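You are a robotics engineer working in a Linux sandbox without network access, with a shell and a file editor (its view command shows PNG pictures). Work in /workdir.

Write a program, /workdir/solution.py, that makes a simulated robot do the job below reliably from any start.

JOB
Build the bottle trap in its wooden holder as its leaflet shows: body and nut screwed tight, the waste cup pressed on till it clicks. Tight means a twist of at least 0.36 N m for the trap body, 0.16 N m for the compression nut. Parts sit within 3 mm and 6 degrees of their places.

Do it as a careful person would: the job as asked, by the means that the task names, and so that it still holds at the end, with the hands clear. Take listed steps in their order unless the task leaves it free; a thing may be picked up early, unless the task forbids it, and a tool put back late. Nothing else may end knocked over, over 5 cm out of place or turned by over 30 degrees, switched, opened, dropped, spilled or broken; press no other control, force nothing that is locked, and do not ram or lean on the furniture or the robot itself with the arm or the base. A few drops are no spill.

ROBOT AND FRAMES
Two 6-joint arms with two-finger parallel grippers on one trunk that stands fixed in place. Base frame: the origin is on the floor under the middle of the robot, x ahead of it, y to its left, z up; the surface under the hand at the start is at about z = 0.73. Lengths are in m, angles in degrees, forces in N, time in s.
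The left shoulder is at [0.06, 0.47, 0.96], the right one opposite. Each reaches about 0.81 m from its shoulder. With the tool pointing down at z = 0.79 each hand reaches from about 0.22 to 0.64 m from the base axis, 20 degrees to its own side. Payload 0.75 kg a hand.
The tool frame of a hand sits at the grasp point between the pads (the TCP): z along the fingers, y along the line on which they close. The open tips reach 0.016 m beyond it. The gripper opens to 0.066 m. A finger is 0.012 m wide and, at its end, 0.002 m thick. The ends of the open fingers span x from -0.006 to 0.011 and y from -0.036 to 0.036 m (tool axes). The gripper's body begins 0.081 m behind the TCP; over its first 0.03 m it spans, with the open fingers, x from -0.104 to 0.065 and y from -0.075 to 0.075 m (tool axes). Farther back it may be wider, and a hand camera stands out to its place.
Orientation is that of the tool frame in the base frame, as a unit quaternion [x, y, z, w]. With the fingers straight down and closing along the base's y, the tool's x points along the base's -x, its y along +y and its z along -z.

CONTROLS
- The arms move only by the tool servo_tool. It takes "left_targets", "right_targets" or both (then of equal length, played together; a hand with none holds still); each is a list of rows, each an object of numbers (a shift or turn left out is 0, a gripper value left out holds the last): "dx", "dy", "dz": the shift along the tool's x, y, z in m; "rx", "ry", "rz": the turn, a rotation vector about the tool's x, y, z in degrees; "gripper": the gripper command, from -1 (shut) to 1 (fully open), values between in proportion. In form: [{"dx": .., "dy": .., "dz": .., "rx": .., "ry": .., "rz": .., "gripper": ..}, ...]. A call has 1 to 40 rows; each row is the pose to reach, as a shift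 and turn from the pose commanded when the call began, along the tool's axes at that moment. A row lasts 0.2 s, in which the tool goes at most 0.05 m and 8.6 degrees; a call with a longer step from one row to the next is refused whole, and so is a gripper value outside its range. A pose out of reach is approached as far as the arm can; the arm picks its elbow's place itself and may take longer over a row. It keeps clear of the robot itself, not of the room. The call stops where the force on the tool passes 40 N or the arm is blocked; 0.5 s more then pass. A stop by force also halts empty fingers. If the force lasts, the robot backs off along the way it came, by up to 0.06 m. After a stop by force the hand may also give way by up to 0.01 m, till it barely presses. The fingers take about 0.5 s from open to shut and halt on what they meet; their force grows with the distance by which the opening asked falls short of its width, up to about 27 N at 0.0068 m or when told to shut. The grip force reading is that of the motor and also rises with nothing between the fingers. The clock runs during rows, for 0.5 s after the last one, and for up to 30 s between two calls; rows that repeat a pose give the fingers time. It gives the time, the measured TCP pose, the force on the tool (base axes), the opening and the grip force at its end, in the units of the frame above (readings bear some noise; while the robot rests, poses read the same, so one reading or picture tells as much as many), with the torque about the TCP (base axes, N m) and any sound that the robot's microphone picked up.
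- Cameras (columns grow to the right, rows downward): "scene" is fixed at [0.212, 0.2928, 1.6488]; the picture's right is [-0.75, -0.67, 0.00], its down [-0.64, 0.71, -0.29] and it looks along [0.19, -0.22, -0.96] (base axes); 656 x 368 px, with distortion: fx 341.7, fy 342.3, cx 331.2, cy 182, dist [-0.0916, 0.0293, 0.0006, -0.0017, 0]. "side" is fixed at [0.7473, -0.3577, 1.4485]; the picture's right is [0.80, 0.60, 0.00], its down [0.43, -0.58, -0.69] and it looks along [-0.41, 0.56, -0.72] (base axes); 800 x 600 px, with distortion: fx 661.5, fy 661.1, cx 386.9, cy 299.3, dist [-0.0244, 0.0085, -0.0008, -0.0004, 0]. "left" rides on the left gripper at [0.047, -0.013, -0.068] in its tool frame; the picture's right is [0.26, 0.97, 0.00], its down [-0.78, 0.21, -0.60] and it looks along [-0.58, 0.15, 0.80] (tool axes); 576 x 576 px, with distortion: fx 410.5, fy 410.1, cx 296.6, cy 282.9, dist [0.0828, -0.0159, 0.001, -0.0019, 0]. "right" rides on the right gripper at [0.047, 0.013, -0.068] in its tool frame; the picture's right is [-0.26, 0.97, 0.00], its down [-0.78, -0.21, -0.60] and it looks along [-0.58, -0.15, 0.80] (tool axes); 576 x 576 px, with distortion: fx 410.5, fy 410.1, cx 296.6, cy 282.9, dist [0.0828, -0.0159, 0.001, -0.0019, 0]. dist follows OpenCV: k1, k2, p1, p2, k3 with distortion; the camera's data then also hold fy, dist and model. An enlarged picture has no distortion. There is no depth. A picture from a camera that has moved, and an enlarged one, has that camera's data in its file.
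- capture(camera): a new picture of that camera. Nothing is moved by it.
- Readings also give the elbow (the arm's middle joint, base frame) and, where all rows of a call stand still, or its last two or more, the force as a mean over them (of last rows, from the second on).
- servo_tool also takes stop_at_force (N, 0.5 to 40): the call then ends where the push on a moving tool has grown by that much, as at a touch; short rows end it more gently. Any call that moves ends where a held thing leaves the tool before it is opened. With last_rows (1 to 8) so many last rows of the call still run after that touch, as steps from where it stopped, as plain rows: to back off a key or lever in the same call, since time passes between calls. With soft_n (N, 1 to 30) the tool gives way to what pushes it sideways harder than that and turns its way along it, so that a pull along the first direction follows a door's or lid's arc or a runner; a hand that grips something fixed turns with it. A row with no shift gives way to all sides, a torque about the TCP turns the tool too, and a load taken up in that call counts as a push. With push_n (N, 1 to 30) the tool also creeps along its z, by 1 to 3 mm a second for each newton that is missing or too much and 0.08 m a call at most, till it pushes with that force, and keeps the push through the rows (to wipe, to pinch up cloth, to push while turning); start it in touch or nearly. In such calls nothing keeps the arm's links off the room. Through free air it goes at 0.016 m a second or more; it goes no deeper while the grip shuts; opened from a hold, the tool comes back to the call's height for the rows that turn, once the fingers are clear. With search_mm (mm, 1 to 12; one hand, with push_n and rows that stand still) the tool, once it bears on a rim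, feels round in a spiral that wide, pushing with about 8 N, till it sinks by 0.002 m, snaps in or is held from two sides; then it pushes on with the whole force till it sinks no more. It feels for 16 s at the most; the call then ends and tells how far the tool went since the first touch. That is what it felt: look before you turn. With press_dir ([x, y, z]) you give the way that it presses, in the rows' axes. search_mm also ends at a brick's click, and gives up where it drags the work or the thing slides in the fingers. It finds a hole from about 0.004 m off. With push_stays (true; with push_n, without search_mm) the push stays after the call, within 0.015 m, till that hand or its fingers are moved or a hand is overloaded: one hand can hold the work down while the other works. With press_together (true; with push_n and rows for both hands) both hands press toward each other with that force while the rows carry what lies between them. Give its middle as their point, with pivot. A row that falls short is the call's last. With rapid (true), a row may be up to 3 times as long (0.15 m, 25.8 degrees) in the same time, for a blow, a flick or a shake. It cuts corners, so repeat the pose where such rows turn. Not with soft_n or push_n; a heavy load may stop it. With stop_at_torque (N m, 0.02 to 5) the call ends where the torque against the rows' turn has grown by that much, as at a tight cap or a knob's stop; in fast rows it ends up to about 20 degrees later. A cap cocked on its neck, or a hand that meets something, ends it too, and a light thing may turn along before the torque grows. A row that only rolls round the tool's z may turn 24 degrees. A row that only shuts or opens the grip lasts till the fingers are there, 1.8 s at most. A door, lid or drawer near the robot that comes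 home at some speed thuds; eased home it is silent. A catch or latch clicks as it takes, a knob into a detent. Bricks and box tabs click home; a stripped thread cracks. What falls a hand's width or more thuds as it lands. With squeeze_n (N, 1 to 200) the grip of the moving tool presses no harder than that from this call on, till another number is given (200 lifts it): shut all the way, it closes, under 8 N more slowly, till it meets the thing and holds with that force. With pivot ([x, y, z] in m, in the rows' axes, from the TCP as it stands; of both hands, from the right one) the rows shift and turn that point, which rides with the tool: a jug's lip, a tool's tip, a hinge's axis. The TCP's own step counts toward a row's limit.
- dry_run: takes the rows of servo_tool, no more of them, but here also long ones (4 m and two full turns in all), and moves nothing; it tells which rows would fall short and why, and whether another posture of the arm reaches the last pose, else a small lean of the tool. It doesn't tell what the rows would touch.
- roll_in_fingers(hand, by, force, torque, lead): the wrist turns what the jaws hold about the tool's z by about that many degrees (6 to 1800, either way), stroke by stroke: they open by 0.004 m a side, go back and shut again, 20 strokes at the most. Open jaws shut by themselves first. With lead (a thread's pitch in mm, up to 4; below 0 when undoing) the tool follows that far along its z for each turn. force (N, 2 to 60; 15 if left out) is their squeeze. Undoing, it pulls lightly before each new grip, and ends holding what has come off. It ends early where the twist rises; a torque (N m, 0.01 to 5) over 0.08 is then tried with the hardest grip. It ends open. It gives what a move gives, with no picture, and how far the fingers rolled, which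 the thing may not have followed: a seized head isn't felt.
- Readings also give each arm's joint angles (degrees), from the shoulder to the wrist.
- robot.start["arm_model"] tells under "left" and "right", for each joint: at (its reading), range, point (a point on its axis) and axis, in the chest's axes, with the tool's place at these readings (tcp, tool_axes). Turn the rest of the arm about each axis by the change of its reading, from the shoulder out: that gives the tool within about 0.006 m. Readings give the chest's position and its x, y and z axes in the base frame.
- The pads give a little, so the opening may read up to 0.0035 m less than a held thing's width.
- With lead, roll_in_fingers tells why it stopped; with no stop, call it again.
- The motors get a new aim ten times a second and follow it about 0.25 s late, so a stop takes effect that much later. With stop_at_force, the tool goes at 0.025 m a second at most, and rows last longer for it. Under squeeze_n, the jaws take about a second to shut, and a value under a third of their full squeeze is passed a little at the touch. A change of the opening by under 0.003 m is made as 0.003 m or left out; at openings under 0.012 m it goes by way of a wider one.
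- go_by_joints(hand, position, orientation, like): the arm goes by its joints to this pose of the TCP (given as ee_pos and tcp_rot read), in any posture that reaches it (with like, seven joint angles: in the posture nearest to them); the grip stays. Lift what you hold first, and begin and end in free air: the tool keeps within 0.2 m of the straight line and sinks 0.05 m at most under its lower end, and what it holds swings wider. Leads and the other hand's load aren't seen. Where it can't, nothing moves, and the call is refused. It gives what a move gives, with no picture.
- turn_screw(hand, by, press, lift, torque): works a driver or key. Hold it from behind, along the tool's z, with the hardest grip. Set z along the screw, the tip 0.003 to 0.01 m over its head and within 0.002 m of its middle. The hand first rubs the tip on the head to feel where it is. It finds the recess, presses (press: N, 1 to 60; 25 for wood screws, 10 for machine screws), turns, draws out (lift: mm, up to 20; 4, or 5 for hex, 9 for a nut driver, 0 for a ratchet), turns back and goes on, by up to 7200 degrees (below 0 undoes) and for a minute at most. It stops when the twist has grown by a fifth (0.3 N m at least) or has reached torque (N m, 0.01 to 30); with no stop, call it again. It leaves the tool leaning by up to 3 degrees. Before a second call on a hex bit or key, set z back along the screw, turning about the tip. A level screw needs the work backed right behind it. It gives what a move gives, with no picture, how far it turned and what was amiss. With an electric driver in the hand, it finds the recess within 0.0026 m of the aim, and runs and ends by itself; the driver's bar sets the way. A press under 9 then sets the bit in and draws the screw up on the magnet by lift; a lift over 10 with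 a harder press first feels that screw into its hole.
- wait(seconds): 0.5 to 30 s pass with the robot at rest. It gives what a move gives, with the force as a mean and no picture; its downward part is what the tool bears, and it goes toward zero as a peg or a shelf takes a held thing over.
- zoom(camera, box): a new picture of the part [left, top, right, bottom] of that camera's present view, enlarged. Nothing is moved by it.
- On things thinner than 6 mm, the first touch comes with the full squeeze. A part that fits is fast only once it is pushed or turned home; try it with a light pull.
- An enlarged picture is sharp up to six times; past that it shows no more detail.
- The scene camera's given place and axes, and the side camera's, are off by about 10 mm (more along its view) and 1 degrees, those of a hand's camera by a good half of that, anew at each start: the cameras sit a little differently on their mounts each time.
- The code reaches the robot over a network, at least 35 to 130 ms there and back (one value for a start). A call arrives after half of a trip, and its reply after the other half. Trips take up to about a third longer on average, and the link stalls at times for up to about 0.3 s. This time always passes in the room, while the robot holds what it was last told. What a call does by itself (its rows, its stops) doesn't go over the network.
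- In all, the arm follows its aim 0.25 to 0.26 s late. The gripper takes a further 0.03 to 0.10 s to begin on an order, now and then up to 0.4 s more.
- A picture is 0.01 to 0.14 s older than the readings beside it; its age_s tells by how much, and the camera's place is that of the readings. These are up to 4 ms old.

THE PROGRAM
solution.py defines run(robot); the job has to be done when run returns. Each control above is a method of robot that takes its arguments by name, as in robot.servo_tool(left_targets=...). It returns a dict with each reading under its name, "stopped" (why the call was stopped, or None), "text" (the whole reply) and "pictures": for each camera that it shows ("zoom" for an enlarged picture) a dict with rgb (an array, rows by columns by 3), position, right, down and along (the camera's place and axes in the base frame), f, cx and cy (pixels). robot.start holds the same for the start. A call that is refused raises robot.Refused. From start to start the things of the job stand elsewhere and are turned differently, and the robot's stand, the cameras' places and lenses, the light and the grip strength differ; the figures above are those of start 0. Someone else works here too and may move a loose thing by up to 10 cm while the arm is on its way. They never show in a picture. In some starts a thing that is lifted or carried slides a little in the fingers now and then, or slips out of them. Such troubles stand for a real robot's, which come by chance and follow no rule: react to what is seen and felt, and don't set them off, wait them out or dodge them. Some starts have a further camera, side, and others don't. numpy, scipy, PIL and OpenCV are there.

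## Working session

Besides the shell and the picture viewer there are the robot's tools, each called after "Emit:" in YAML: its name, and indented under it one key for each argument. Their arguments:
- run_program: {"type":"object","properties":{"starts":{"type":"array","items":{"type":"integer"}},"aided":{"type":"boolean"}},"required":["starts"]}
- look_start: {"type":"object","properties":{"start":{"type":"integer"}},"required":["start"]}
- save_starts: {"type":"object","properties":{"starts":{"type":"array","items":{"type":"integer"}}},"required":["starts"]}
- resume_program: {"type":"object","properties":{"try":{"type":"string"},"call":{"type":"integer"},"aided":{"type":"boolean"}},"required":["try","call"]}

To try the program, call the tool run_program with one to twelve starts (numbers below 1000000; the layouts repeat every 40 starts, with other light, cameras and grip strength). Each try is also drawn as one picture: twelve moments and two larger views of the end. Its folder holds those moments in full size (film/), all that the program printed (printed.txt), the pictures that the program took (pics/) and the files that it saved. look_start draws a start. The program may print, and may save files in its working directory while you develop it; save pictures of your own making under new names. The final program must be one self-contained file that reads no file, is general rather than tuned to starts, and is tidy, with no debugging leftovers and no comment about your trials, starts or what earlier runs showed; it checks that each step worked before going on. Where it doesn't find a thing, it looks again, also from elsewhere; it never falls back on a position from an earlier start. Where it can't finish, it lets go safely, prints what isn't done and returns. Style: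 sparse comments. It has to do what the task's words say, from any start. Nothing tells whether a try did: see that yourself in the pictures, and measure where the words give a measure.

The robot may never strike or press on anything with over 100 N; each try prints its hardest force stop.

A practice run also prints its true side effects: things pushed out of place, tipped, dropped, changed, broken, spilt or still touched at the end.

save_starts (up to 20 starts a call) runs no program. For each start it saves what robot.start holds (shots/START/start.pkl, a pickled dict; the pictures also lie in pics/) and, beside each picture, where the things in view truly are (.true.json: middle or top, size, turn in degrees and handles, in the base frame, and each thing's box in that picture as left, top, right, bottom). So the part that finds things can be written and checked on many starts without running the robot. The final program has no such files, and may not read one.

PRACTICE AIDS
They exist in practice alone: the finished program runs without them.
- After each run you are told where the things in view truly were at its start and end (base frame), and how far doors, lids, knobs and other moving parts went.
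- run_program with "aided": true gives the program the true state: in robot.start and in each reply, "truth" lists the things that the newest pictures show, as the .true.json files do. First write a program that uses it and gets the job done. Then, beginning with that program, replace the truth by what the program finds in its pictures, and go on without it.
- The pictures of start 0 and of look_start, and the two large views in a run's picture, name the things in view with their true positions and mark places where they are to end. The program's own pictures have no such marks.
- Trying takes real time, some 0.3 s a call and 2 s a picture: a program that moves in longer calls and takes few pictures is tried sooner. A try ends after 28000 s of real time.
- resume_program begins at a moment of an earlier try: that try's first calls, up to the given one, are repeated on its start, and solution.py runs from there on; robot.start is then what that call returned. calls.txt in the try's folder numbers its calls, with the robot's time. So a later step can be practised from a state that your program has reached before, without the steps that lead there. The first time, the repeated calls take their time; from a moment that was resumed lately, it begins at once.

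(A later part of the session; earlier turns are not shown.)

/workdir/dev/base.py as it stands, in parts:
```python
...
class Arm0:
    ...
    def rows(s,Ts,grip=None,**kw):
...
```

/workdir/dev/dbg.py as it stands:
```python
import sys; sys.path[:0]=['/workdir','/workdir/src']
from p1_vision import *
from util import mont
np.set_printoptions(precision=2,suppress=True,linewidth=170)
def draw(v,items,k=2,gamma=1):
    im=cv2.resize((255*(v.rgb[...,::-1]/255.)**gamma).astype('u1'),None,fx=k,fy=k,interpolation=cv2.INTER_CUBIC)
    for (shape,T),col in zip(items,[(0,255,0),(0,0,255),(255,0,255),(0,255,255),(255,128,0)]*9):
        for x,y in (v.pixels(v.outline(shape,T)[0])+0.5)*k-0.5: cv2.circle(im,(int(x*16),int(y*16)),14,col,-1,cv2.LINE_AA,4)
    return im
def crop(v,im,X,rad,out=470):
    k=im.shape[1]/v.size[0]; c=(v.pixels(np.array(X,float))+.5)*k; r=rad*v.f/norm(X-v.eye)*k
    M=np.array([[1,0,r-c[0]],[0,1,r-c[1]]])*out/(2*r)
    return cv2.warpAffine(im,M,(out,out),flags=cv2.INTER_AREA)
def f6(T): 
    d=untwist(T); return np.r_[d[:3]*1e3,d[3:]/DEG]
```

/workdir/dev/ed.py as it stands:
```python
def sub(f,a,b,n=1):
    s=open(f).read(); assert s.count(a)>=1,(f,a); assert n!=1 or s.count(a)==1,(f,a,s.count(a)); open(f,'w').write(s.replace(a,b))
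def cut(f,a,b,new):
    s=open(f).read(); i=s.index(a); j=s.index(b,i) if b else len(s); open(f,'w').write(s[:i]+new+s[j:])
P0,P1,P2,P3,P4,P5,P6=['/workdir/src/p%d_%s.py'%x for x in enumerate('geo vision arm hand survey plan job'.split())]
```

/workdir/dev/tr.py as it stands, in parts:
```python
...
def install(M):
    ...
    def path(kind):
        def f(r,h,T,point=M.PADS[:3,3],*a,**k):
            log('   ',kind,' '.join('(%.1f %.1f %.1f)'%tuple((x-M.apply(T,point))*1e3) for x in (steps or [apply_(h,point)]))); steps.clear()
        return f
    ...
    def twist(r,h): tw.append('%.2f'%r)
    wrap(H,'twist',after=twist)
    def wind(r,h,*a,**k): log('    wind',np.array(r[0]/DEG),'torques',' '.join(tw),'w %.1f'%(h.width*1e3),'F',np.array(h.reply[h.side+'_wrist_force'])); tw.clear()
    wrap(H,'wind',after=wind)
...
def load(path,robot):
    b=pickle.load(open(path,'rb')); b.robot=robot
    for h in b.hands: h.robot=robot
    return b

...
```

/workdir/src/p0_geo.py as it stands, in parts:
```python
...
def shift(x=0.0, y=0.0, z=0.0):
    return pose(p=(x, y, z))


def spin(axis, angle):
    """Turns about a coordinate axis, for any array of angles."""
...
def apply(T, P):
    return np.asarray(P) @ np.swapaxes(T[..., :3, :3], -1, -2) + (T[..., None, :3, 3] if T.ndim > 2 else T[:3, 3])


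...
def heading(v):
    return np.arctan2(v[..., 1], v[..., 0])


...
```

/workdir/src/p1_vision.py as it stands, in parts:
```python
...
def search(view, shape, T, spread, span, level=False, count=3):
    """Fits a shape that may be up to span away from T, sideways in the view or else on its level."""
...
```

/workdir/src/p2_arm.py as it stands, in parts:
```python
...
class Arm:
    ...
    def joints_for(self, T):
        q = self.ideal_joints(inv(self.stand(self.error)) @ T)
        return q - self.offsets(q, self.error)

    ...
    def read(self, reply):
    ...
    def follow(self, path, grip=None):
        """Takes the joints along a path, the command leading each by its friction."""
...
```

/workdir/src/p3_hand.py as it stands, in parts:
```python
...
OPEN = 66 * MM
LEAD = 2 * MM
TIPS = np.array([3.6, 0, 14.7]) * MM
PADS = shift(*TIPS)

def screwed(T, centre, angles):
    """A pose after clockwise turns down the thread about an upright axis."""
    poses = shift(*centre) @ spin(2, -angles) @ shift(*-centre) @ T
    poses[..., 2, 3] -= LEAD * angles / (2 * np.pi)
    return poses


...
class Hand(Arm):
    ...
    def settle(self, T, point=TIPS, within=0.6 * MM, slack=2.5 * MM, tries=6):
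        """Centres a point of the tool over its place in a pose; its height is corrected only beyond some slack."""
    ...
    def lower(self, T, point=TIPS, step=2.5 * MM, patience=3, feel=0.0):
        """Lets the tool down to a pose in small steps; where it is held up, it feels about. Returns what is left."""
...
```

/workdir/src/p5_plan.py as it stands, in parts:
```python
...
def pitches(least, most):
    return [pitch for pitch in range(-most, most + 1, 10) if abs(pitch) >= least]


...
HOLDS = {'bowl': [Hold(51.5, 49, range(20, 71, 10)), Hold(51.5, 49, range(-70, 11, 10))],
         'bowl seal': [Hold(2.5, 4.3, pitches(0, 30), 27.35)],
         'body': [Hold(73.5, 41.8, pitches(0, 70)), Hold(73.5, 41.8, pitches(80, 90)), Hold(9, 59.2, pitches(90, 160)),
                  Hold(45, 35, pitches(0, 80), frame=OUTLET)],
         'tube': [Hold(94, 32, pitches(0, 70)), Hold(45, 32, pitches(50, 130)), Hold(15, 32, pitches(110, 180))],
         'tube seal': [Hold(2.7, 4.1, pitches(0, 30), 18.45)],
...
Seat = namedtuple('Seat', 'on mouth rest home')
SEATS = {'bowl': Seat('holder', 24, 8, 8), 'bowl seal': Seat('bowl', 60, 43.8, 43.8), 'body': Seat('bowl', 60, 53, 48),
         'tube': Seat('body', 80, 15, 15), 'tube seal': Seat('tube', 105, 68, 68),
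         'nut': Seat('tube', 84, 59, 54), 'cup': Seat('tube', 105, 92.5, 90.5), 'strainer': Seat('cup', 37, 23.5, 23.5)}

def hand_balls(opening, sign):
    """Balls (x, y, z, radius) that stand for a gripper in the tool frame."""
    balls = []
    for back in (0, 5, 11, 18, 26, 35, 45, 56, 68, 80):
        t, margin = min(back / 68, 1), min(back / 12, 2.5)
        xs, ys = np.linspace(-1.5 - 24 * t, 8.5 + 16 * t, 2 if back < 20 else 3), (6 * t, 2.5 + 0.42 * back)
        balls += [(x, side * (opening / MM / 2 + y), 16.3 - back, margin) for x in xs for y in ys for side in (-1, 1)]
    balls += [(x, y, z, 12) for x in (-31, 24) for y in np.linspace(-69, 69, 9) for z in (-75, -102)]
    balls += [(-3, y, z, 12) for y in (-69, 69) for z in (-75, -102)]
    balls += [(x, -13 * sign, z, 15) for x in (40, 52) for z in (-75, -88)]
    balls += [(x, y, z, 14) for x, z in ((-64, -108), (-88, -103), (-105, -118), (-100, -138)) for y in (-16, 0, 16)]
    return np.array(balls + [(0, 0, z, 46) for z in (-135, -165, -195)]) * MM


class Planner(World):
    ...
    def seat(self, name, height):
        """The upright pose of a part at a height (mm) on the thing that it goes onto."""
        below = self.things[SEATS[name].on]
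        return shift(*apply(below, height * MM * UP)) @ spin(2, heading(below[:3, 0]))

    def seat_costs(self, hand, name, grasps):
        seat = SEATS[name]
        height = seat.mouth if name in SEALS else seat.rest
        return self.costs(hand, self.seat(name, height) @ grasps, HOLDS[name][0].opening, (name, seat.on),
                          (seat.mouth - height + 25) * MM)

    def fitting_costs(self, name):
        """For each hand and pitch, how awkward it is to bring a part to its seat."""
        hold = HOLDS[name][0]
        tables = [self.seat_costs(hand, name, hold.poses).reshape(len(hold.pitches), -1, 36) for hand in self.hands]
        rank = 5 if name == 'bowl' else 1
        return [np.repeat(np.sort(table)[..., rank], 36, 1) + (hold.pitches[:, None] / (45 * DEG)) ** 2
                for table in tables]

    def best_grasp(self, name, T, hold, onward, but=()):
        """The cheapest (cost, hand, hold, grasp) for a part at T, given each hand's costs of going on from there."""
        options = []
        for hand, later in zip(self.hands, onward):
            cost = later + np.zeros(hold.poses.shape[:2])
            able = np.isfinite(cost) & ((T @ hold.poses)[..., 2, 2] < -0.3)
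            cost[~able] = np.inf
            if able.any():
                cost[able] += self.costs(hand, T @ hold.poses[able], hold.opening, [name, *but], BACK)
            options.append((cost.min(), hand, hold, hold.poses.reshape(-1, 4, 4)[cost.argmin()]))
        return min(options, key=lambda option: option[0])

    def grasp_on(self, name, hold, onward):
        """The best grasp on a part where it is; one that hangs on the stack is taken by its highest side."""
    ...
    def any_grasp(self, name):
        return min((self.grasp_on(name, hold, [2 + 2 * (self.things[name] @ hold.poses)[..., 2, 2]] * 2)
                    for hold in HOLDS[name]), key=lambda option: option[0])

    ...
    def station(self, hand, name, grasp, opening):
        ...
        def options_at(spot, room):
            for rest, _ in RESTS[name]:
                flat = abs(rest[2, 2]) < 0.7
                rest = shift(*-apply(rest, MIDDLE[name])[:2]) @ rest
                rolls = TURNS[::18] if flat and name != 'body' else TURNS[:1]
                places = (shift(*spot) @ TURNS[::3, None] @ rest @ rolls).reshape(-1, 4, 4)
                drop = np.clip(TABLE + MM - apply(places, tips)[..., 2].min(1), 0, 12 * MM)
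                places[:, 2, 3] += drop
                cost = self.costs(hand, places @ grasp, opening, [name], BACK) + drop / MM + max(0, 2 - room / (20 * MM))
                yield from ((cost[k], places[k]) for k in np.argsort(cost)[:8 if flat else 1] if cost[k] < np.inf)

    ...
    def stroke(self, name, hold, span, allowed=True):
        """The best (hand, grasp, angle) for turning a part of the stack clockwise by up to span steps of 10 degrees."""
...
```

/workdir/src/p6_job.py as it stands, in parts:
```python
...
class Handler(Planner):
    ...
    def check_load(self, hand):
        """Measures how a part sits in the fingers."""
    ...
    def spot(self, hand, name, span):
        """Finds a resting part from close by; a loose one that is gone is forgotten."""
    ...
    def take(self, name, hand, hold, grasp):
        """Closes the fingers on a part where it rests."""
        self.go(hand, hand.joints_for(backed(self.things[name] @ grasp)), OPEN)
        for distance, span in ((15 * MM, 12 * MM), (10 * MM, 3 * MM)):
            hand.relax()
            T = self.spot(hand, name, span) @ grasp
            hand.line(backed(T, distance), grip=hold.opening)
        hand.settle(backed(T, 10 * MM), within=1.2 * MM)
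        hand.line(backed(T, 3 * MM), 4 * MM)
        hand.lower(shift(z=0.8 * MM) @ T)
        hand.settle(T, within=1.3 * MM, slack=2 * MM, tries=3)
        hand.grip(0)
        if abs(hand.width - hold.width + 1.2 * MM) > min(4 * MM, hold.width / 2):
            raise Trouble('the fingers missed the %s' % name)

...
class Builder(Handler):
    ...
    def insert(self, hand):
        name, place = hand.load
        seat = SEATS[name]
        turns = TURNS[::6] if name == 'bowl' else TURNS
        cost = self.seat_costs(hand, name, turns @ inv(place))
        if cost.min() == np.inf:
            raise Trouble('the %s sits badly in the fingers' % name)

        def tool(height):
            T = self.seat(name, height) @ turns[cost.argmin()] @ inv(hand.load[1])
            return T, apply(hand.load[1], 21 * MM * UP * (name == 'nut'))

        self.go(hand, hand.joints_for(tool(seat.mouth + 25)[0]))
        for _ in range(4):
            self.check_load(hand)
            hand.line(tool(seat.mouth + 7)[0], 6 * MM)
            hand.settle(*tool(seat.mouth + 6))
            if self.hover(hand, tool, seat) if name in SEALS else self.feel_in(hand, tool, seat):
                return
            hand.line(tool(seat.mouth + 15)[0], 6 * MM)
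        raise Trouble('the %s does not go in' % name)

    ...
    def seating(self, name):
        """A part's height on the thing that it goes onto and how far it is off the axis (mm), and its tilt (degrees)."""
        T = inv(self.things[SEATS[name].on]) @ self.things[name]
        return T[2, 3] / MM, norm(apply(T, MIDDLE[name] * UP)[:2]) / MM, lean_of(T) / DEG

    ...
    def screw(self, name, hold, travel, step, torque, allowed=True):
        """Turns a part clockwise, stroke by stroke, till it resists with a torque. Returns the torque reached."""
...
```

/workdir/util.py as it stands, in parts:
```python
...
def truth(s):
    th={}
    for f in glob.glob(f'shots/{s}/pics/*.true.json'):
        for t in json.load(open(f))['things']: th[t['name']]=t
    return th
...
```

```bash
cd /workdir && cat > t38.py <<'E'
import sys,glob,re; sys.path[:0]=['dev','src']
import numpy as np
for d in sorted(glob.glob('runs/%s*/log.txt'%sys.argv[1])):
    L=open(d).read().split('\n')
    for i,l in enumerate(L):
        m=re.match(r'take (\w+ seal) (\w+) w \d+ lean (\d+)',l)
        if m:
            blk='\n'.join(L[i:i+12])
            try:
                z=re.findall(r'see spot.* at \[(.*?)\]',blk)[-1].split()[2]
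                st=re.findall(r'settle .*\((.*?)\)\n    grip 0.0 -> (\S+)',blk)[0]
                c=re.search(r'see check_load.* d \[(.*?)\] at .* lean (\S+)',blk)
                print(d[5:16],m[1][:4],m[2][0],'lean',m[3],'z',z,'miss',st[0],'w',st[1],'d',c[1],'tilt',c[2])
            except Exception as e: print(d,m[1],'?')
E
python t38.py '0[45][1-9]'
```

```text
044_start1/ tube r lean 20 z 745.2 miss -0.5 -0.4 0.3 w 3.0 d -1.   0.   0.7 -1.9  1.3 -0.  tilt 2.5
049_start0/ bowl l lean 0 z 744.5 miss -0.4 1.0 -1.2 w 3.9 d 0.  0.7 0.8 0.4 0.8 0.  tilt 1.0
049_start0/ tube l lean 0 z 745. miss -0.1 -0.6 0.7 w 3.9 d  0.6 -1.8  1.   0.7  1.7 -0.  tilt 2.0
049_start2/ bowl r lean 0 z 744.8 miss 0.4 0.2 -0.9 w 3.8 d  0.3 -0.1  0.5  0.5  0.8  0.  tilt 1.2
049_start2/ tube r lean 0 z 744.4 miss 0.2 0.2 0.4 w 3.5 d 0.6 1.6 0.3 0.5 0.2 0.  tilt 0.8
049_start3/ bowl r lean 0 z 744.5 miss 0.4 -0.3 0.5 w 4.0 d 0.9 0.6 0.5 0.  2.  0.2 tilt 2.0
049_start4/ bowl r lean 0 z 744.4 miss -0.3 0.3 0.3 w 3.6 d  0.1  1.4  0.   0.3  0.2 -0.  tilt 0.2
049_start4/ tube r lean 0 z 744.5 miss 0.1 -1.0 -1.0 w 3.6 d  2.3 -1.1  0.1 -0.9 -0.5  0.  tilt 1.1
051_start0/ bowl l lean 0 z 744.6 miss 1.2 -0.4 0.6 w 3.5 d  1.5 -0.7  1.6  1.3  3.7 -0.3 tilt 3.8
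051_start12 bowl l lean 0 z 744. miss 0.5 -0.6 0.4 w 3.4 d  0.4 -1.1  1.  -0.2  2.  -0.  tilt 1.7
051_start3/ bowl r lean 0 z 744.8 miss 0.2 0.1 -0.2 w 3.6 d  0.6  0.5  0.5 -0.1  1.2  0.1 tilt 1.5
051_start6/ bowl r lean 0 z 744.8 miss -0.2 0.3 0.5 w 3.9 d -0.8  0.2  1.2  0.1 -1.8 -0.  tilt 1.9
051_start7/ bowl r lean 0 z 744.5 miss 0.1 0.8 -0.2 w 3.9 d -1.4 -0.4  1.7 -0.  -1.6 -0.  tilt 1.5
051_start8/ bowl l lean 0 z 744.3 miss -0.2 0.4 -0.5 w 4.0 d  0.4  0.2  1.  -0.2  1.5 -0.  tilt 1.1
052_start12 bowl l lean 0 z 744.2 miss -0.7 0.5 -0.6 w 3.7 d  0.1  0.8  0.2 -0.  -0.2 -0.  tilt 0.5
052_start12 tube l lean 10 z 744.3 miss -0.8 0.5 -0.8 w 3.7 d -0.1  0.2  0.8  0.   2.5 -0.  tilt 2.6
053_start12 tube l lean 29 z 900.7 miss -0.1 0.3 -0.1 w 3.7 d  0.2 -0.4 -0.7  0.9  0.7  0.  tilt 28.6
056_start3/ bowl r lean 0 z 744.6 miss -0.3 0.0 0.6 w 3.6 d -0.4  0.8  0.8 -0.1  1.2 -0.1 tilt 1.2
056_start3/ tube r lean 20 z 744.9 miss 0.2 0.3 0.4 w 3.0 d  2.  -0.6 -1.2 -0.9 -3.3  0.1 tilt 3.7
056_start6/ bowl r lean 0 z 744.9 miss 0.3 -0.4 0.1 w 3.9 d -0.   0.1  0.3  0.  -0.3 -0.  tilt 0.4
056_start6/ tube r lean 0 z 745. miss -0.5 0.1 -0.8 w 3.4 d -0.2  1.1  0.3  0.6 -1.5  0.1 tilt 1.8
056_start7/ bowl r lean 0 z 744.7 miss 0.8 -1.2 0.4 w 3.9 d -0.3  0.1  0.6  0.4  0.3 -0.  tilt 0.5
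runs/056_start7/log.txt bowl seal ?
runs/056_start7/log.txt bowl seal ?
056_start7/ tube r lean 0 z 744.9 miss 0.0 -0.9 0.0 w 3.3 d -0.2 -0.8 -0.2 -0.1 -0.8  0.4 tilt 0.9
056_start7/ tube r lean 31 z 900.8 miss 0.8 0.1 0.1 w 2.4 d -0.2 -1.9  0.1  9.  -3.1  0.9 tilt 16.8
056_start7/ tube r lean 18 z 901.1 miss -0.4 -0.0 -1.3 w 3.3 d  1.   0.3 -0.1 -0.8 -0.2 -0.1 tilt 19.3
056_start8/ bowl l lean 0 z 744.3 miss 0.0 0.4 0.5 w 4.0 d 0.7 0.5 0.9 0.  1.7 0.1 tilt 1.3
056_start8/ tube l lean 20 z 744.9 miss -0.3 0.3 -0.3 w 3.6 d  1.1 -0.2 -0.1  0.6 -0.2  0.  tilt 0.9
058_start1/ bowl r lean 0 z 745.2 miss 0.1 0.3 -0.2 w 4.0 d -0.6 -0.3  0.5  0.3 -0.9 -0.5 tilt 1.0
058_start1/ tube r lean 20 z 745.2 miss 0.1 -0.5 -0.1 w 3.6 d  0.   0.1  1.3 -1.8  0.4 -0.1 tilt 1.6
059_start10 bowl r lean 10 z 745.2 miss -0.1 0.2 0.4 w 2.4 d -0.5 -0.3  1.6  1.2  6.3  0.4 tilt 6.3
059_start10 tube l lean 20 z 745.3 miss 0.0 -0.1 0.7 w 2.7 d  0.3 -0.7  1.3  0.1  4.3 -0.3 tilt 4.2
059_start11 bowl r lean 0 z 744.5 miss -0.9 -0.0 -0.8 w 3.7 d -0.9  0.9  0.3 -0.1  0.5  0.  tilt 0.2
059_start11 tube r lean 10 z 744.7 miss -0.8 -0.1 -0.3 w 3.3 d  0.2  0.5  0.4  0.7  2.6 -0.3 tilt 2.3
059_start13 bowl r lean 0 z 744. miss -1.1 -0.3 -0.8 w 3.9 d -2.1 -0.   1.  -0.3  2.1 -0.2 tilt 2.0
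059_start13 tube r lean 0 z 744.3 miss -0.0 0.0 0.4 w 3.9 d  0.2 -0.3  0.  -0.1  0.4  0.  tilt 0.4
059_start5/ bowl l lean 0 z 744.6 miss -0.0 0.4 -0.2 w 3.8 d  0.2 -0.3  0.4 -0.1  0.4  0.1 tilt 0.3
059_start5/ tube l lean 10 z 744.9 miss 0.4 0.2 1.9 w 3.6 d  1.3  4.6 -0.1  8.5 -0.2  0.1 tilt 8.3
059_start9/ bowl l lean 0 z 743.4 miss -0.3 1.0 0.2 w 3.8 d -1.2  0.6  0.4  0.6  1.5  0.2 tilt 1.5
059_start9/ tube l lean 0 z 743.8 miss 0.2 -1.1 -0.8 w 3.8 d  0.3 -1.9  0.4 -1.1  0.8  0.5 tilt 1.3
```

```bash
cd /workdir && rm -rf src_065 && cp -r src src_065 && python - <<'E'
import sys; sys.path.insert(0,'dev')
from ed import *
cut(P5,"SEATS = {'bowl'","\n\ndef hand_balls","""SEATS = {'bowl': Seat('holder', 24, 8.5, 8.5), 'bowl seal': Seat('bowl', 60, 43.8, 43.8),
         'body': Seat('bowl', 60, 52.7, 47.5), 'tube': Seat('body', 80, 15.3, 15.3),
         'tube seal': Seat('tube', 105, 67.8, 67.8), 'nut': Seat('tube', 84, 59.5, 54.5),
         'cup': Seat('tube', 105, 92.5, 91), 'strainer': Seat('cup', 37, 23.4, 23.4)}

# The leaflet has the outlet on the right, and the body gets tight 913 degrees after its thread takes.
OUTLET_AT_FIRST = (-90 + 913) * DEG
OUTLET_AMISS = 20
""")
sub(P5,"""        below = self.things[SEATS[name].on]
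        return shift(*apply(below, height * MM * UP)) @ spin(2, heading(below[:3, 0]))
""","""        turn = heading(self.things['holder'][:3, 0]) + OUTLET_AT_FIRST * (name == 'body')
        return shift(*apply(self.things[SEATS[name].on], height * MM * UP)) @ spin(2, turn)
""")
cut(P5,"    def fitting_costs","    def best_grasp",'''    def fitting_costs(self, name):
        """For each hand and grasp, how awkward it is to bring a part to its seat."""
        hold, tables = HOLDS[name][0], []
        for hand in self.hands:
            as_held = self.seat_costs(hand, name, hold.poses)
            turned = np.sort(as_held.reshape(len(hold.pitches), -1, 36))[..., 5 if name == 'bowl' else 1].repeat(36, 1)
            cost = np.minimum(as_held, turned + OUTLET_AMISS) if name == 'body' else turned
            tables.append(cost + (hold.pitches[:, None] / (45 * DEG)) ** 2)
        return tables

''')
sub(P5,"np.argsort(cost)[:8 if flat else 1]","np.argsort(cost)[:8 if flat or name == 'body' else 1]")
sub(P6,"""        cost = self.seat_costs(hand, name, turns @ inv(place))
""","""        cost = self.seat_costs(hand, name, turns @ inv(place))
        cost[1:] += OUTLET_AMISS * (name == 'body')
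""")
sub(P6,"""        hand.lower(shift(z=0.8 * MM) @ T)
        hand.settle(T, within=1.3 * MM, slack=2 * MM, tries=3)
""","""        T = shift(z=-MM * (name in SEALS)) @ T
        hand.lower(shift(z=0.8 * MM) @ T)
        hand.settle(T, within=1.3 * MM, slack=2 * MM, tries=3)
        hand.lower(shift(z=MM) @ T, patience=1)
""")
cut(P3,"    def wind(",None,'''    def wind(self, T, centre, angle, free, step, torque):
        """Turns a gripped screw part from a pose till it resists, in small steps past the angle that it runs freely."""
        gone = 0
        while gone < angle:
            stride, limit = (15 * DEG, JAM) if gone + 15 * DEG < free else (step, torque)
            last, gone = gone, min(gone + stride, angle)
            self.follow(self.joints_for(screwed(T, centre, np.linspace(last, gone, int(stride / (6 * DEG)) + 2)[1:])))
            reached = self.twist()
            if reached > limit:
                return gone, True
        return gone, False
''')
sub(P3,"LEAD = 2 * MM\n","LEAD = 2 * MM\nJAM = 0.45\n")
E
sed -n '/def screw/,/def reach_onto/p' src/p6_job.py; cat t13.py
```

```text
    def screw(self, name, hold, travel, step, torque, allowed=True):
        """Turns a part clockwise, stroke by stroke, till it resists with a torque. Returns the torque reached."""
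        hand, grasp, angle = self.stroke(name, hold, min(27, round(travel / (10 * DEG))), allowed)
        self.take(name, hand, hold, grasp)
        T, centre = self.things[name] @ grasp, self.things[name][:3, 3]
        while True:
            gone, reached = hand.wind(shift(z=-0.5 * MM) @ T, centre, angle, step, torque)
            self.things[name], travel = screwed(self.things[name], centre, gone), travel - gone
            if reached > torque or travel < 25 * DEG:
                self.release(hand)
                return reached
            hand.grip(hold.opening)
            T = shift(z=-LEAD * gone / (2 * np.pi)) @ T
            hand.follow(hand.joints_for(screwed(T, centre, np.r_[np.arange(gone, 0, -7 * DEG), 0])))
            hand.settle(T, within=MM, tries=4)
            hand.grip(0)

    def tighten(self, name):
        """Runs a part down its thread, then draws it up in small steps, the body by its wide barrel."""
        first, last, aim, enough = (NECK, BARREL, 0.58, 0.48) if name == 'body' else (KNURL, KNURL, 0.38, 0.3)
        reached = self.screw(name, first, 1100 * DEG, 15 * DEG, 0.25)
        self.inspect(name)
        if reached < 0.25 or not self.home(name):
            raise Trouble('the %s does not run down its thread' % name)
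        beside_outlet = np.abs(last.poses[..., 0, 1]) < 0.4
        if self.screw(name, last, 30 * DEG, 2.5 * DEG, aim, beside_outlet | (name == 'nut')) < enough:
            raise Trouble('the %s is not tight' % name)

    def reach_onto(self, name, hold, askew=0, but=()):
import sys,pickle,time; sys.path[:0]=['/workdir/dev','/workdir/src']
from p5_plan import *
from dbg import *
from util import start
class R:
    Refused=KeyError
    def go_by_joints(s,**k): raise KeyError
def desc(g): 
    return 'p%d'%round(np.arctan2(-(inv(spin(2,heading(g[:3,1])-np.pi/2))@g)[0,2]*-1,-g[2,2])/DEG)
for s in eval(sys.argv[1]):
    r=R(); r.start=start(s); w=Planner(r); w.hands=[Hand(r,sd) for sd in('left','right')]; w.things=pickle.load(open(f'v/things{s}.pkl','rb'))
    H=w.things['holder']; t=time.time(); out=[]
    def relay(name):
        c,hand,hold,g=w.any_grasp(name)
        if c==np.inf: out.append(name+' NOGRASP'); return
        if name!='body': g=spin(2,np.pi/2-heading(g[:3,1]))@g
        S=w.station(hand,name,g,hold.opening); w.things[name]=S
        out.append('[%s moved %s %.1f %s to %.2f %.2f lean %d]'%(name,hand.side[0],c,desc(g),*S[:2,3],lean_of(S)/DEG))
    for name in PARTS:
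        for other in PARTS[PARTS.index(name)+1:]:
            if w.in_the_way(other): relay(other)
        c,hand,hold,g=w.direct_grasp(name)
        if c>14: out.append('(%.0f)'%c); relay(name); c,hand,hold,g=w.direct_grasp(name)
        out.append('%s %s %.1f %s;'%(name,hand.side[0],c,desc(g)))
        w.things[name]=w.seat(name,SEATS[name].home); w.fixed.append(name)
        if name in('body','nut'):
            hand,g,a=w.stroke(name,NECK if name=='body' else KNURL,27); out.append('<%s %d %s>'%(hand.side[0],a/DEG,desc(g)))
    print(s,H[:2,3],'%.1fs'%(time.time()-t),' '.join(out))
```

```bash
cd /workdir && python - <<'E'
import sys; sys.path.insert(0,'dev')
from ed import *
cut(P3,"    def wind(",None,'''    def wind(self, T, centre, angle, free, step, torque):
        """Turns a gripped screw part till it resists, in small steps past a free angle. Returns angle and torque."""
        gone = reached = 0
        while gone < angle and reached <= torque:
            loose = gone + 15 * DEG < free
            last, gone = gone, min(gone + (15 * DEG if loose else step), angle)
            angles = np.linspace(last, gone, int((gone - last) / (6 * DEG)) + 2)[1:]
            self.follow(self.joints_for(screwed(T, centre, angles)))
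            reached = self.twist()
            if loose and reached < JAM:
                reached = 0
        return gone, reached
''')
cut(P6,"    def screw(","            if reached > torque or travel",'''    def screw(self, name, hold, travel, free, step, torque, allowed=True):
        """Turns a part clockwise, stroke by stroke, till it resists with a torque. Returns the torque reached."""
        hand, grasp, angle = self.stroke(name, hold, min(27, round(travel / (10 * DEG))), allowed)
        self.take(name, hand, hold, grasp)
        T, centre = self.things[name] @ grasp, self.things[name][:3, 3]
        while True:
            gone, reached = hand.wind(shift(z=-0.5 * MM) @ T, centre, angle, free, step, torque)
            self.things[name], travel, free = screwed(self.things[name], centre, gone), travel - gone, free - gone
''')
sub(P6,"""        reached = self.screw(name, first, 1100 * DEG, 15 * DEG, 0.25)
""","""        free = min((self.seating(name)[0] - SEATS[name].home - 0.8) * MM / LEAD * 360, 820) * DEG
        reached = self.screw(name, first, 1100 * DEG, free, 4 * DEG, 0.25)
""")
sub(P6,"self.screw(name, last, 30 * DEG, 2.5 * DEG,","self.screw(name, last, 30 * DEG, 0, 2.5 * DEG,")
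E
ls v/things*; cat t27.py; python t13.py "range(10)" | grep -o "^[0-9]* \|\(([0-9inf]*) \[body[^]]*\] \)\?body [lr] [^;]*; <[^>]*>" | paste - -
```

```text
v/things0.pkl
v/things1.pkl
v/things2.pkl
v/things3.pkl
v/things4.pkl
v/things5.pkl
v/things6.pkl
v/things7.pkl
v/things8.pkl
v/things9.pkl
import sys,pickle,time; sys.path[:0]=['/workdir/dev',sys.argv[2] if len(sys.argv)>2 else '/workdir/src']
from p4_survey import *
np.set_printoptions(precision=1,suppress=True,linewidth=170)
from util import truth
N={'bowl':'trap bowl','body':'trap body','tube':'inlet tube','nut':'compression nut','cup':'waste cup','strainer':'basket strainer','leaflet':'trap leaflet'}
class R: pass
for s in eval(sys.argv[1]):
    out,r,st=pickle.load(open(f'runs/033_start{s}/tiles.pkl','rb')); pics=[z for b,z in out]
    R.start=st; w=World(R); w.overview=lambda:pics
    t=time.time(); seen=w.survey(); t1=time.time()-t
    th=truth(s); th.update({t['name']:t for t in r['truth']})
    d={n:apply(T,MIDDLE[n])-th[N.get(n,n)]['centre'] for n,T in w.things.items() if N.get(n,n) in th}
    m=np.median(list(d.values()),0)
    views=[View(p,w.camera) for p in pics]; fine=from_above(views,.6*MM); coarse=from_above(views,1.3*MM); o=[]
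    for n in PARTS:
        c=[(merit(fine,n,f),norm((apply(f.pose,MIDDLE[n])-apply(w.things[n],MIDDLE[n]))[:2])<0.012) for f in candidates(coarse,fine,n)]
        o.append('%s %.2f/%.2f'%(n,max([a for a,b in c if b]+[0]),max([a for a,b in c if not b]+[0])))
    print(s,'%.1f'%t1,'miss',set(SHAPES)-set(w.things),{n:np.round((x-m)*1e3).tolist() for n,x in d.items() if norm(x-m)>.005},' '.join(o))
0 	body l 1.4 p-40; <l 270 p0>
1 	body l 5.4 p-70; <r 140 p20>
2 	body r 2.7 p-60; <r 270 p0>
3 	body l inf p-70; <r 100 p20>
4 	body r 3.9 p-70; <r 270 p0>
5 	body l 1.8 p-50; <l 160 p10>
6 	body l 2.6 p60; <r 270 p0>
7 	body r 3.3 p-40; <r 270 p0>
8 	(inf) [body moved l 0.0 p90 to 0.43 0.29 lean 90] body l 1.2 p-30; <l 270 p0>
9 	body l 2.8 p60; <l 270 p0>
```

```bash
cd /workdir && python t13.py "[3,1,4,6,9]"; sed 's#/workdir/src#/workdir/src_065#' t13.py > /tmp/t13o.py; PYTHONPATH=/workdir python /tmp/t13o.py "[3]"; grep -n "^take body\|^set down" runs/056_start3/log.txt
```

```text
3 [ 0.52 -0.05] 1.6s bowl l 1.6 p40; bowl seal r 0.3 p20; (inf) body NOGRASP body l inf p-70; <r 100 p20> tube r 1.2 p-40; tube seal r 0.7 p20; nut r 1.6 p40; <r 119 p30> cup r 5.0 p50; strainer r 0.5 p30;
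1 [ 0.51 -0.08] 1.6s bowl r 0.6 p30; bowl seal r 0.1 p10; body l 5.4 p-70; <r 140 p20> tube r 0.3 p20; tube seal r 0.6 p20; nut l 1.4 p40; <r 140 p20> cup r 0.2 p20; strainer r 0.3 p20;
4 [ 0.45 -0.13] 1.2s bowl r 1.3 p40; bowl seal r 0.0 p0; body r 3.9 p-70; <r 270 p0> tube r 0.2 p20; tube seal r 0.4 p0; nut r 0.7 p30; <r 270 p0> cup r 0.0 p0; strainer r 0.0 p0;
6 [ 0.42 -0.09] 2.3s bowl r 0.4 p20; bowl seal r 0.0 p0; body l 2.6 p60; <r 270 p0> (inf) [tube moved r 0.2 p110 to 0.33 -0.29 lean 86] tube r 0.7 p-20; tube seal r 0.3 p0; nut r 0.0 p0; <r 270 p0> cup r 0.0 p0; strainer r 1.0 p30;
9 [0.44 0.12] 1.9s bowl l 0.3 p20; bowl seal l 0.0 p0; body l 2.8 p60; <l 270 p0> tube l 0.4 p20; tube seal l 0.3 p0; nut l 0.2 p20; <l 270 p0> cup l 0.0 p0; strainer l 0.0 p0;
65:take body left w 59 lean 62 [ 35.8  68.3  52.7  99.4  15.  -81.4] t=361 c=210
74:set down body t=394 c=231
78:take body left w 42 lean 53 [  20.1   56.    73.8   47.5   84.1 -111.7] t=426 c=256
98:take body right w 42 lean 20 [-38.3  55.   38.5 -16.8  84.4  86.1] t=481 c=290
134:take body right w 58 lean 10 [-44.6  49.3  53.6   1.2  67.2  11.9] t=688 c=404Traceback (most recent call last):
  File "/tmp/t13o.py", line 2, in <module>
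    from p5_plan import *
  File "/workdir/src_065/p5_plan.py", line 1, in <module>
    from p4_survey import *
  File "/workdir/src_065/p4_survey.py", line 1, in <module>
    from p3_hand import *
  File "/workdir/src_065/p3_hand.py", line 1, in <module>
    from p1_vision import *
  File "/workdir/src_065/p1_vision.py", line 1, in <module>
    from p0_geo import *
  File "/workdir/src_065/p0_geo.py", line 6, in <module>
    import cv2
ModuleNotFoundError: No module named 'cv2'
```

```bash
cd /workdir && python - <<'E'
import cv2,pickle,sys; sys.path[:0]=['dev','src']
import numpy as np
from util import *
import p6_job as M
for s in range(20):
    t=truth(s); b=t['trap body']; u=t['inlet tube']; r=t['seal rest']
    print(s,'body',b['centre'],b['yaw'],b['tilt'],'| tube',u['centre'],u['tilt'],'| tank y',t.get('soap tank',{}).get('centre'),'| leaf',t.get('trap leaflet',{}).get('centre'))
import shutil; shutil.copy('shots/3/pics/000_scene.png','v/a.png')
im=cv2.imread('v/a.png'); cv2.imwrite('v/a.png',cv2.resize(im,None,fx=2,fy=2,interpolation=cv2.INTER_CUBIC))
T=pickle.load(open('v/things3.pkl','rb')); print(np.round(T['body'],3)); print({k:np.round(v[:2,3],3) for k,v in T.items()})
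E
```

```text
0 body [0.558, 0.31, 0.756] 165.0 90 | tube [0.454, -0.108, 0.782] 0 | tank y [0.31, 0.41, 0.753] | leaf None
1 body [0.595, 0.13, 0.756] 166.0 90 | tube [0.395, -0.231, 0.782] 0 | tank y [0.36, 0.26, 0.753] | leaf None
2 body [0.602, 0.01, 0.756] -52.0 90 | tube [0.26, -0.242, 0.782] 0 | tank y [0.31, 0.21, 0.753] | leaf None
3 body [0.656, -0.016, 0.756] 50.0 90 | tube [0.368, -0.077, 0.753] 81 | tank y [0.36, 0.26, 0.753] | leaf None
4 body [0.431, 0.031, 0.756] -147.0 90 | tube [0.61, -0.193, 0.782] 0 | tank y [0.31, 0.21, 0.753] | leaf None
5 body [0.487, 0.25, 0.756] 176.0 90 | tube [0.374, -0.063, 0.782] 0 | tank y [0.31, 0.36, 0.753] | leaf [0.748, 0.071, 0.863]
6 body [0.559, 0.021, 0.756] 146.0 90 | tube [0.623, -0.09, 0.748] 87 | tank y [0.31, 0.21, 0.753] | leaf None
7 body [0.528, 0.05, 0.756] 3.0 90 | tube [0.489, -0.339, 0.782] 0 | tank y [0.31, 0.21, 0.753] | leaf [0.724, -0.103, 0.863]
8 body [0.565, 0.225, 0.756] 73.0 90 | tube [0.512, -0.104, 0.782] 0 | tank y [0.31, 0.41, 0.753] | leaf [0.765, 0.111, 0.863]
9 body [0.56, 0.16, 0.756] 141.0 90 | tube [0.57, 0.063, 0.782] 0 | tank y [0.31, 0.41, 0.753] | leaf None
10 body [0.548, 0.141, 0.756] 117.0 90 | tube [0.265, -0.163, 0.782] 0 | tank y [0.31, 0.31, 0.753] | leaf None
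11 body [0.623, 0.082, 0.756] -152.0 90 | tube [0.578, -0.17, 0.782] 0 | tank y [0.36, 0.21, 0.753] | leaf None
12 body [0.593, 0.217, 0.756] -99.0 90 | tube [0.387, 0.014, 0.79] 0 | tank y [0.31, 0.36, 0.753] | leaf None
13 body [0.536, 0.05, 0.756] 108.0 90 | tube [0.447, -0.277, 0.782] 0 | tank y [0.31, 0.21, 0.753] | leaf [0.77, -0.067, 0.863]
14 body [0.613, -0.073, 0.756] 146.0 90 | tube [0.326, -0.329, 0.782] 0 | tank y [0.36, 0.21, 0.753] | leaf None
15 body [0.566, 0.129, 0.758] -174.0 90 | tube [0.434, 0.051, 0.79] 0 | tank y [0.36, 0.41, 0.753] | leaf None
16 body [0.455, -0.155, 0.756] 130.0 90 | tube [0.573, -0.02, 0.782] 0 | tank y [0.36, 0.26, 0.753] | leaf None
17 body [0.622, 0.201, 0.756] 126.0 90 | tube [0.308, -0.112, 0.782] 0 | tank y [0.36, 0.36, 0.753] | leaf None
18 body [0.551, 0.257, 0.756] -77.0 90 | tube [0.449, -0.11, 0.782] 0 | tank y [0.31, 0.41, 0.753] | leaf None
19 body [0.541, 0.238, 0.756] -127.0 90 | tube [0.403, 0.015, 0.782] 0 | tank y [0.31, 0.41, 0.753] | leaf None
[[ 0.621  0.113  0.775  0.652]
 [ 0.762  0.143 -0.631  0.01 ]
 [-0.182  0.983  0.003  0.759]
 [ 0.     0.     0.     1.   ]]
{'holder': array([ 0.52 , -0.053]), 'leaflet': array([ 0.766, -0.049]), 'tube stand': array([ 0.613, -0.177]), 'seal rest': array([ 0.351, -0.068]), 'tube seal': array([ 0.356, -0.113]), 'bowl seal': array([ 0.346, -0.033]), 'drip dish': array([0.473, 0.266]), 'tank cap': array([0.643, 0.269]), 'nut': array([ 0.711, -0.245]), 'cup': array([ 0.706, -0.117]), 'strainer': array([0.43 , 0.058]), 'bristle head': array([0.569, 0.268]), 'tube': array([ 0.455, -0.072]), 'body': array([0.652, 0.01 ]), 'bowl': array([0.613, 0.196]), 'soap tank': array([0.387, 0.262])}
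```

View /workdir/v/a.png

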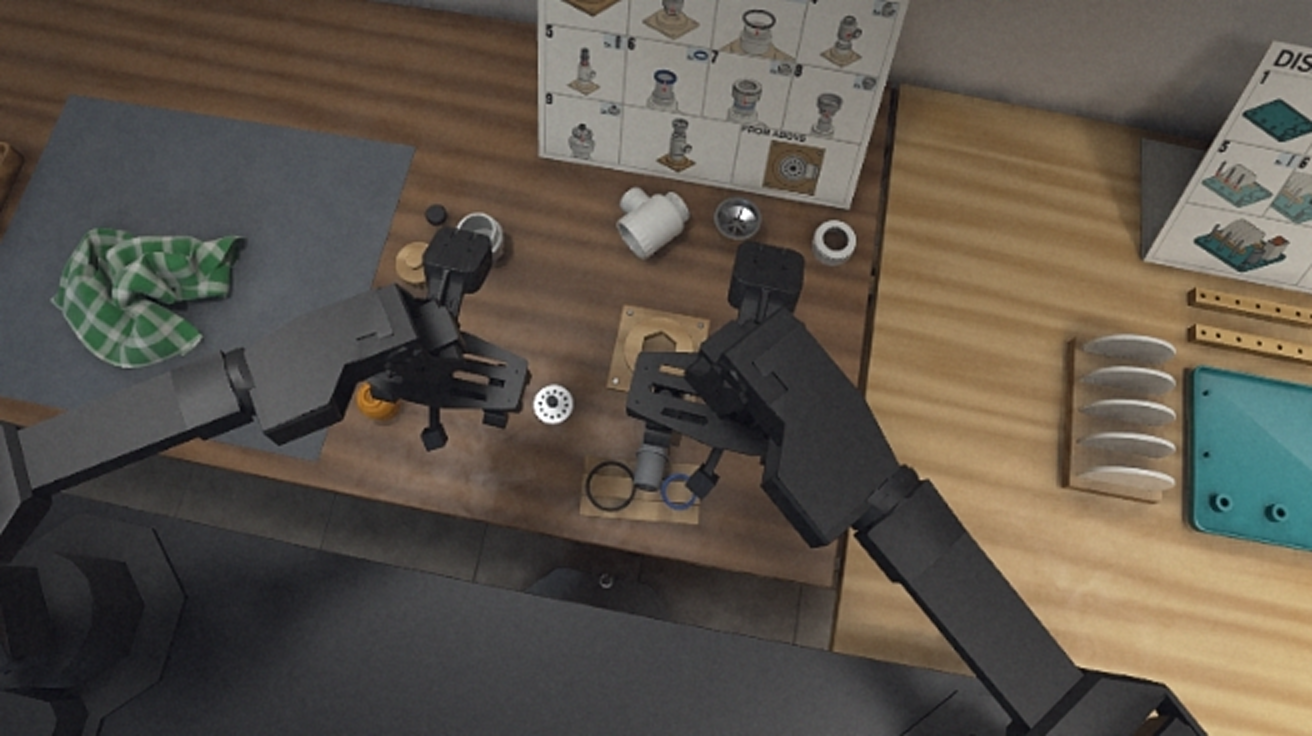

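```bash
cd /workdir && cat > t39.py <<'E'
import sys,pickle,glob,time; sys.path[:0]=['dev','src']
from p6_job import *
from util import truth
if len(sys.argv)<2:
    for n in ('trap body','trap bowl','inlet tube','compression nut','waste cup','basket strainer'):
        P=np.array([truth(s)[n]['centre'][:2] for s in range(20)]); H=np.array([truth(s)['tube stand']['centre'][:2] for s in range(20)])-[0.09,-0.125]
        d=np.minimum(norm(P-[0.06,0.47],axis=1),norm(P-[0.06,-0.47],axis=1))
        print(n,'reach',np.sort(d)[-4:].round(3),'rel',(P-H).min(0).round(2),(P-H).max(0).round(2),'x',P[:,0].min(),P[:,0].max())
    print(H.round(2).tolist())
E
python t39.py; nproc
```

```text
2Traceback (most recent call last):
  File "/workdir/t39.py", line 6, in <module>
    P=np.array([truth(s)[n]['centre'][:2] for s in range(20)]); H=np.array([truth(s)['tube stand']['centre'][:2] for s in range(20)])-[0.09,-0.125]
                                                                            ~~~~~~~~^^^^^^^^^^^^^^
KeyError: 'tube stand'
```

```bash
cd /workdir && cat > t39.py <<'E'
import sys,pickle,glob,time; sys.path[:0]=['dev','src']
from p6_job import *
from util import truth
TH=[truth(s) for s in range(20)]
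for n in ('trap body','trap bowl','inlet tube','compression nut','waste cup','basket strainer'):
    ok=[t for t in TH if n in t and 'tube stand' in t]
    P=np.array([t[n]['centre'][:2] for t in ok]); H=np.array([t['tube stand']['centre'][:2] for t in ok])-[0.09,-0.125]
    d=np.minimum(norm(P-[0.06,0.47],axis=1),norm(P-[0.06,-0.47],axis=1))
    print(n,'reach',np.sort(d)[-4:].round(3),'rel',(P-H).min(0).round(2),(P-H).max(0).round(2),'x',P[:,0].min(),P[:,0].max(),'r',norm(P,axis=1).max().round(3))
print(H.round(3).tolist())
for d in sorted(glob.glob('runs/0[45]*/cal.pkl')):
    try: j=pickle.load(open(d,'rb')); print(d,j.things['holder'][:2,3].round(3),j.things['leaflet'][:2,3].round(3),[h.error[9:11].round(3) for h in j.hands])
    except Exception as e: print(d,e)
E
python t39.py
```

```text
trap body reach [0.681 0.684 0.711 0.749] rel [-0.03 -0.1 ] [0.19 0.22] x 0.455 0.656 r 0.656
trap bowl reach [0.643 0.661 0.669 0.681] rel [-0.14 -0.18] [0.17 0.25] x 0.298 0.607 r 0.621
inlet tube reach [0.599 0.652 0.679 0.682] rel [-0.18 -0.23] [0.14 0.04] x 0.26 0.623 r 0.629
compression nut reach [0.631 0.647 0.649 0.686] rel [-0.16 -0.22] [0.19 0.15] x 0.274 0.672 r 0.719
waste cup reach [0.661 0.69  0.694 0.699] rel [-0.17 -0.27] [0.18 0.15] x 0.287 0.669 r 0.681
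basket strainer reach [0.544 0.579 0.595 0.688] rel [-0.18 -0.16] [0.13 0.24] x 0.277 0.611 r 0.641
[[0.435, 0.09], [0.485, -0.06], [0.435, -0.11], [0.485, -0.06], [0.435, 0.04], [0.484, -0.057], [0.435, -0.11], [0.435, 0.09], [0.435, 0.09], [0.435, -0.01], [0.434, -0.093], [0.435, 0.04], [0.435, -0.11], [0.485, -0.11], [0.485, 0.09], [0.485, -0.06], [0.485, 0.04], [0.435, 0.09], [0.435, 0.09]]
runs/049_start0/cal.pkl [0.431 0.087] [0.682 0.11 ] [array([-0.   , -0.004]), array([-0.008, -0.002])]
runs/049_start2/cal.pkl [ 0.436 -0.132] [ 0.686 -0.147] [array([ 0.014, -0.016]), array([-0.005, -0.017])]
runs/049_start3/cal.pkl [ 0.52  -0.054] [ 0.766 -0.047] [array([ 0.021, -0.002]), array([ 0.045, -0.005])]
runs/049_start4/cal.pkl [ 0.446 -0.128] [ 0.691 -0.127] [array([ 0.007, -0.021]), array([ 0.013, -0.02 ])]
runs/051_start0/cal.pkl [0.431 0.087] [0.682 0.109] [array([ 0.   , -0.003]), array([-0.008, -0.003])]
runs/051_start12/cal.pkl [0.454 0.021] [0.7   0.018] [array([ 0.022, -0.013]), array([ 0.022, -0.019])]
runs/051_start3/cal.pkl [ 0.52  -0.054] [ 0.766 -0.047] [array([ 0.02 , -0.003]), array([ 0.045, -0.004])]
runs/051_start6/cal.pkl [ 0.418 -0.094] [ 0.664 -0.077] [array([0.001, 0.022]), array([-0.019,  0.021])]
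runs/051_start7/cal.pkl [ 0.427 -0.115] [ 0.623 -0.098] [array([-0.002, -0.007]), array([-0.01 , -0.002])]
runs/051_start8/cal.pkl [0.444 0.069] [0.682 0.077] [array([ 0.008, -0.02 ]), array([ 0.012, -0.021])]
runs/052_start12/cal.pkl [0.454 0.021] [0.7   0.018] [array([ 0.02 , -0.014]), array([ 0.022, -0.019])]
runs/056_start3/cal.pkl [ 0.52  -0.054] [ 0.766 -0.047] [array([ 0.021, -0.003]), array([ 0.045, -0.005])]
runs/056_start6/cal.pkl [ 0.418 -0.094] [ 0.664 -0.076] [array([0.001, 0.023]), array([-0.019,  0.02 ])]
runs/056_start7/cal.pkl [ 0.427 -0.115] [ 0.623 -0.098] [array([-0.002, -0.007]), array([-0.009, -0.003])]
runs/056_start8/cal.pkl [0.444 0.069] [0.682 0.077] [array([ 0.008, -0.021]), array([ 0.012, -0.021])]
runs/058_start1/cal.pkl [ 0.508 -0.075] [ 0.739 -0.093] [array([ 0.029, -0.018]), array([ 0.024, -0.016])]
runs/059_start10/cal.pkl [0.436 0.001] [0.672 0.05 ] [array([0.005, 0.009]), array([-0.004,  0.01 ])]
runs/059_start11/cal.pkl [ 0.468 -0.1  ] [ 0.707 -0.086] [array([-0.014,  0.011]), array([-0.01 ,  0.011])]
runs/059_start13/cal.pkl [ 0.419 -0.107] [ 0.662 -0.054] [array([-0.02 ,  0.004]), array([-0.03 ,  0.003])]
runs/059_start14/cal.pkl [ 0.512 -0.102] [ 0.748 -0.101] [array([0.014, 0.001]), array([ 0.038, -0.005])]
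runs/059_start5/cal.pkl [0.45  0.039] [0.67  0.067] [array([0.02 , 0.002]), array([0.014, 0.003])]
runs/059_start9/cal.pkl [0.441 0.119] [0.678 0.219] [array([0.001, 0.031]), array([-0.   ,  0.031])]
```

```bash
cd /workdir && cat > t40.py <<'E'
import sys,pickle,glob,time; sys.path[:0]=['dev','src']
from p6_job import *
rng=np.random.default_rng(0); name=sys.argv[1]; rows=[]
runs=['049_start0','049_start2','049_start4','051_start12','056_start3','056_start6','056_start7','056_start8','058_start1','059_start10','059_start11','059_start13','059_start14','059_start5','059_start9']
for d in runs:
    j=pickle.load(open(f'runs/{d}/cal.pkl','rb')); base=dict(j.things); H=base['holder'][:3,3]
    for p in PARTS[:PARTS.index(name)]: j.things[p]=j.seat(p,SEATS[p].home); j.fixed.append(p)
    base=dict(j.things); onward=j.fitting_costs(name); k=0
    while k<int(sys.argv[2]):
        rest=RESTS[name][rng.integers(1,len(RESTS[name])) if len(RESTS[name])>1 else 0][0]
        p=H+[rng.uniform(-0.18,0.19),rng.uniform(-0.25,0.25),0]
        T=shift(*p)@spin(2,rng.uniform(-np.pi,np.pi))@shift(*-apply(rest,MIDDLE[name])[:2])@rest
        P=apply(T,CORNERS[name]); j.things=dict(base)
        if min(j.gap(P,o).min() for o in j.things if o!=name)<8*MM: continue
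        j.things[name]=T; k+=1
        r=min(norm((p-h.shoulder-h.error[9:12])[:2]) for h in j.hands)
        c=j.grasp_on(name,HOLDS[name][0],onward)[0]; a=j.any_grasp(name)[0]
        a0=a
        if a==np.inf:
            for o in PARTS[PARTS.index(name)+1:]: j.things.pop(o,None)
            a0=j.any_grasp(name)[0]
        rows.append((r,c,a,a0))
        if a0==np.inf: print(d,'rel',(p-H)[:2].round(2),'r %.2f'%r,'axis %.0f'%(heading(T[:3,2])/DEG),'leaf %.0f'%(j.gap(P,'leaflet').min()/MM))
R=np.array(rows)
for lo,hi in ((0,.55),(.55,.62),(.62,.68),(.68,.72),(.72,.8)):
    x=R[(R[:,0]>lo)&(R[:,0]<=hi)]
    if len(x): print(lo,hi,len(x),'direct %.2f any %.3f after clearing %.3f'%((x[:,1]<14).mean(),(x[:,2]<np.inf).mean(),(x[:,3]<np.inf).mean()))
E
time python t40.py body 30
```

```text
0 0.55 228 direct 0.58 any 1.000 after clearing 1.000
0.55 0.62 98 direct 0.50 any 1.000 after clearing 1.000
0.62 0.68 82 direct 0.33 any 1.000 after clearing 1.000
0.68 0.72 34 direct 0.21 any 1.000 after clearing 1.000
0.72 0.8 8 direct 0.38 any 1.000 after clearing 1.000
real	0m27.602s
user	0m27.616s
sys	0m0.145s
```

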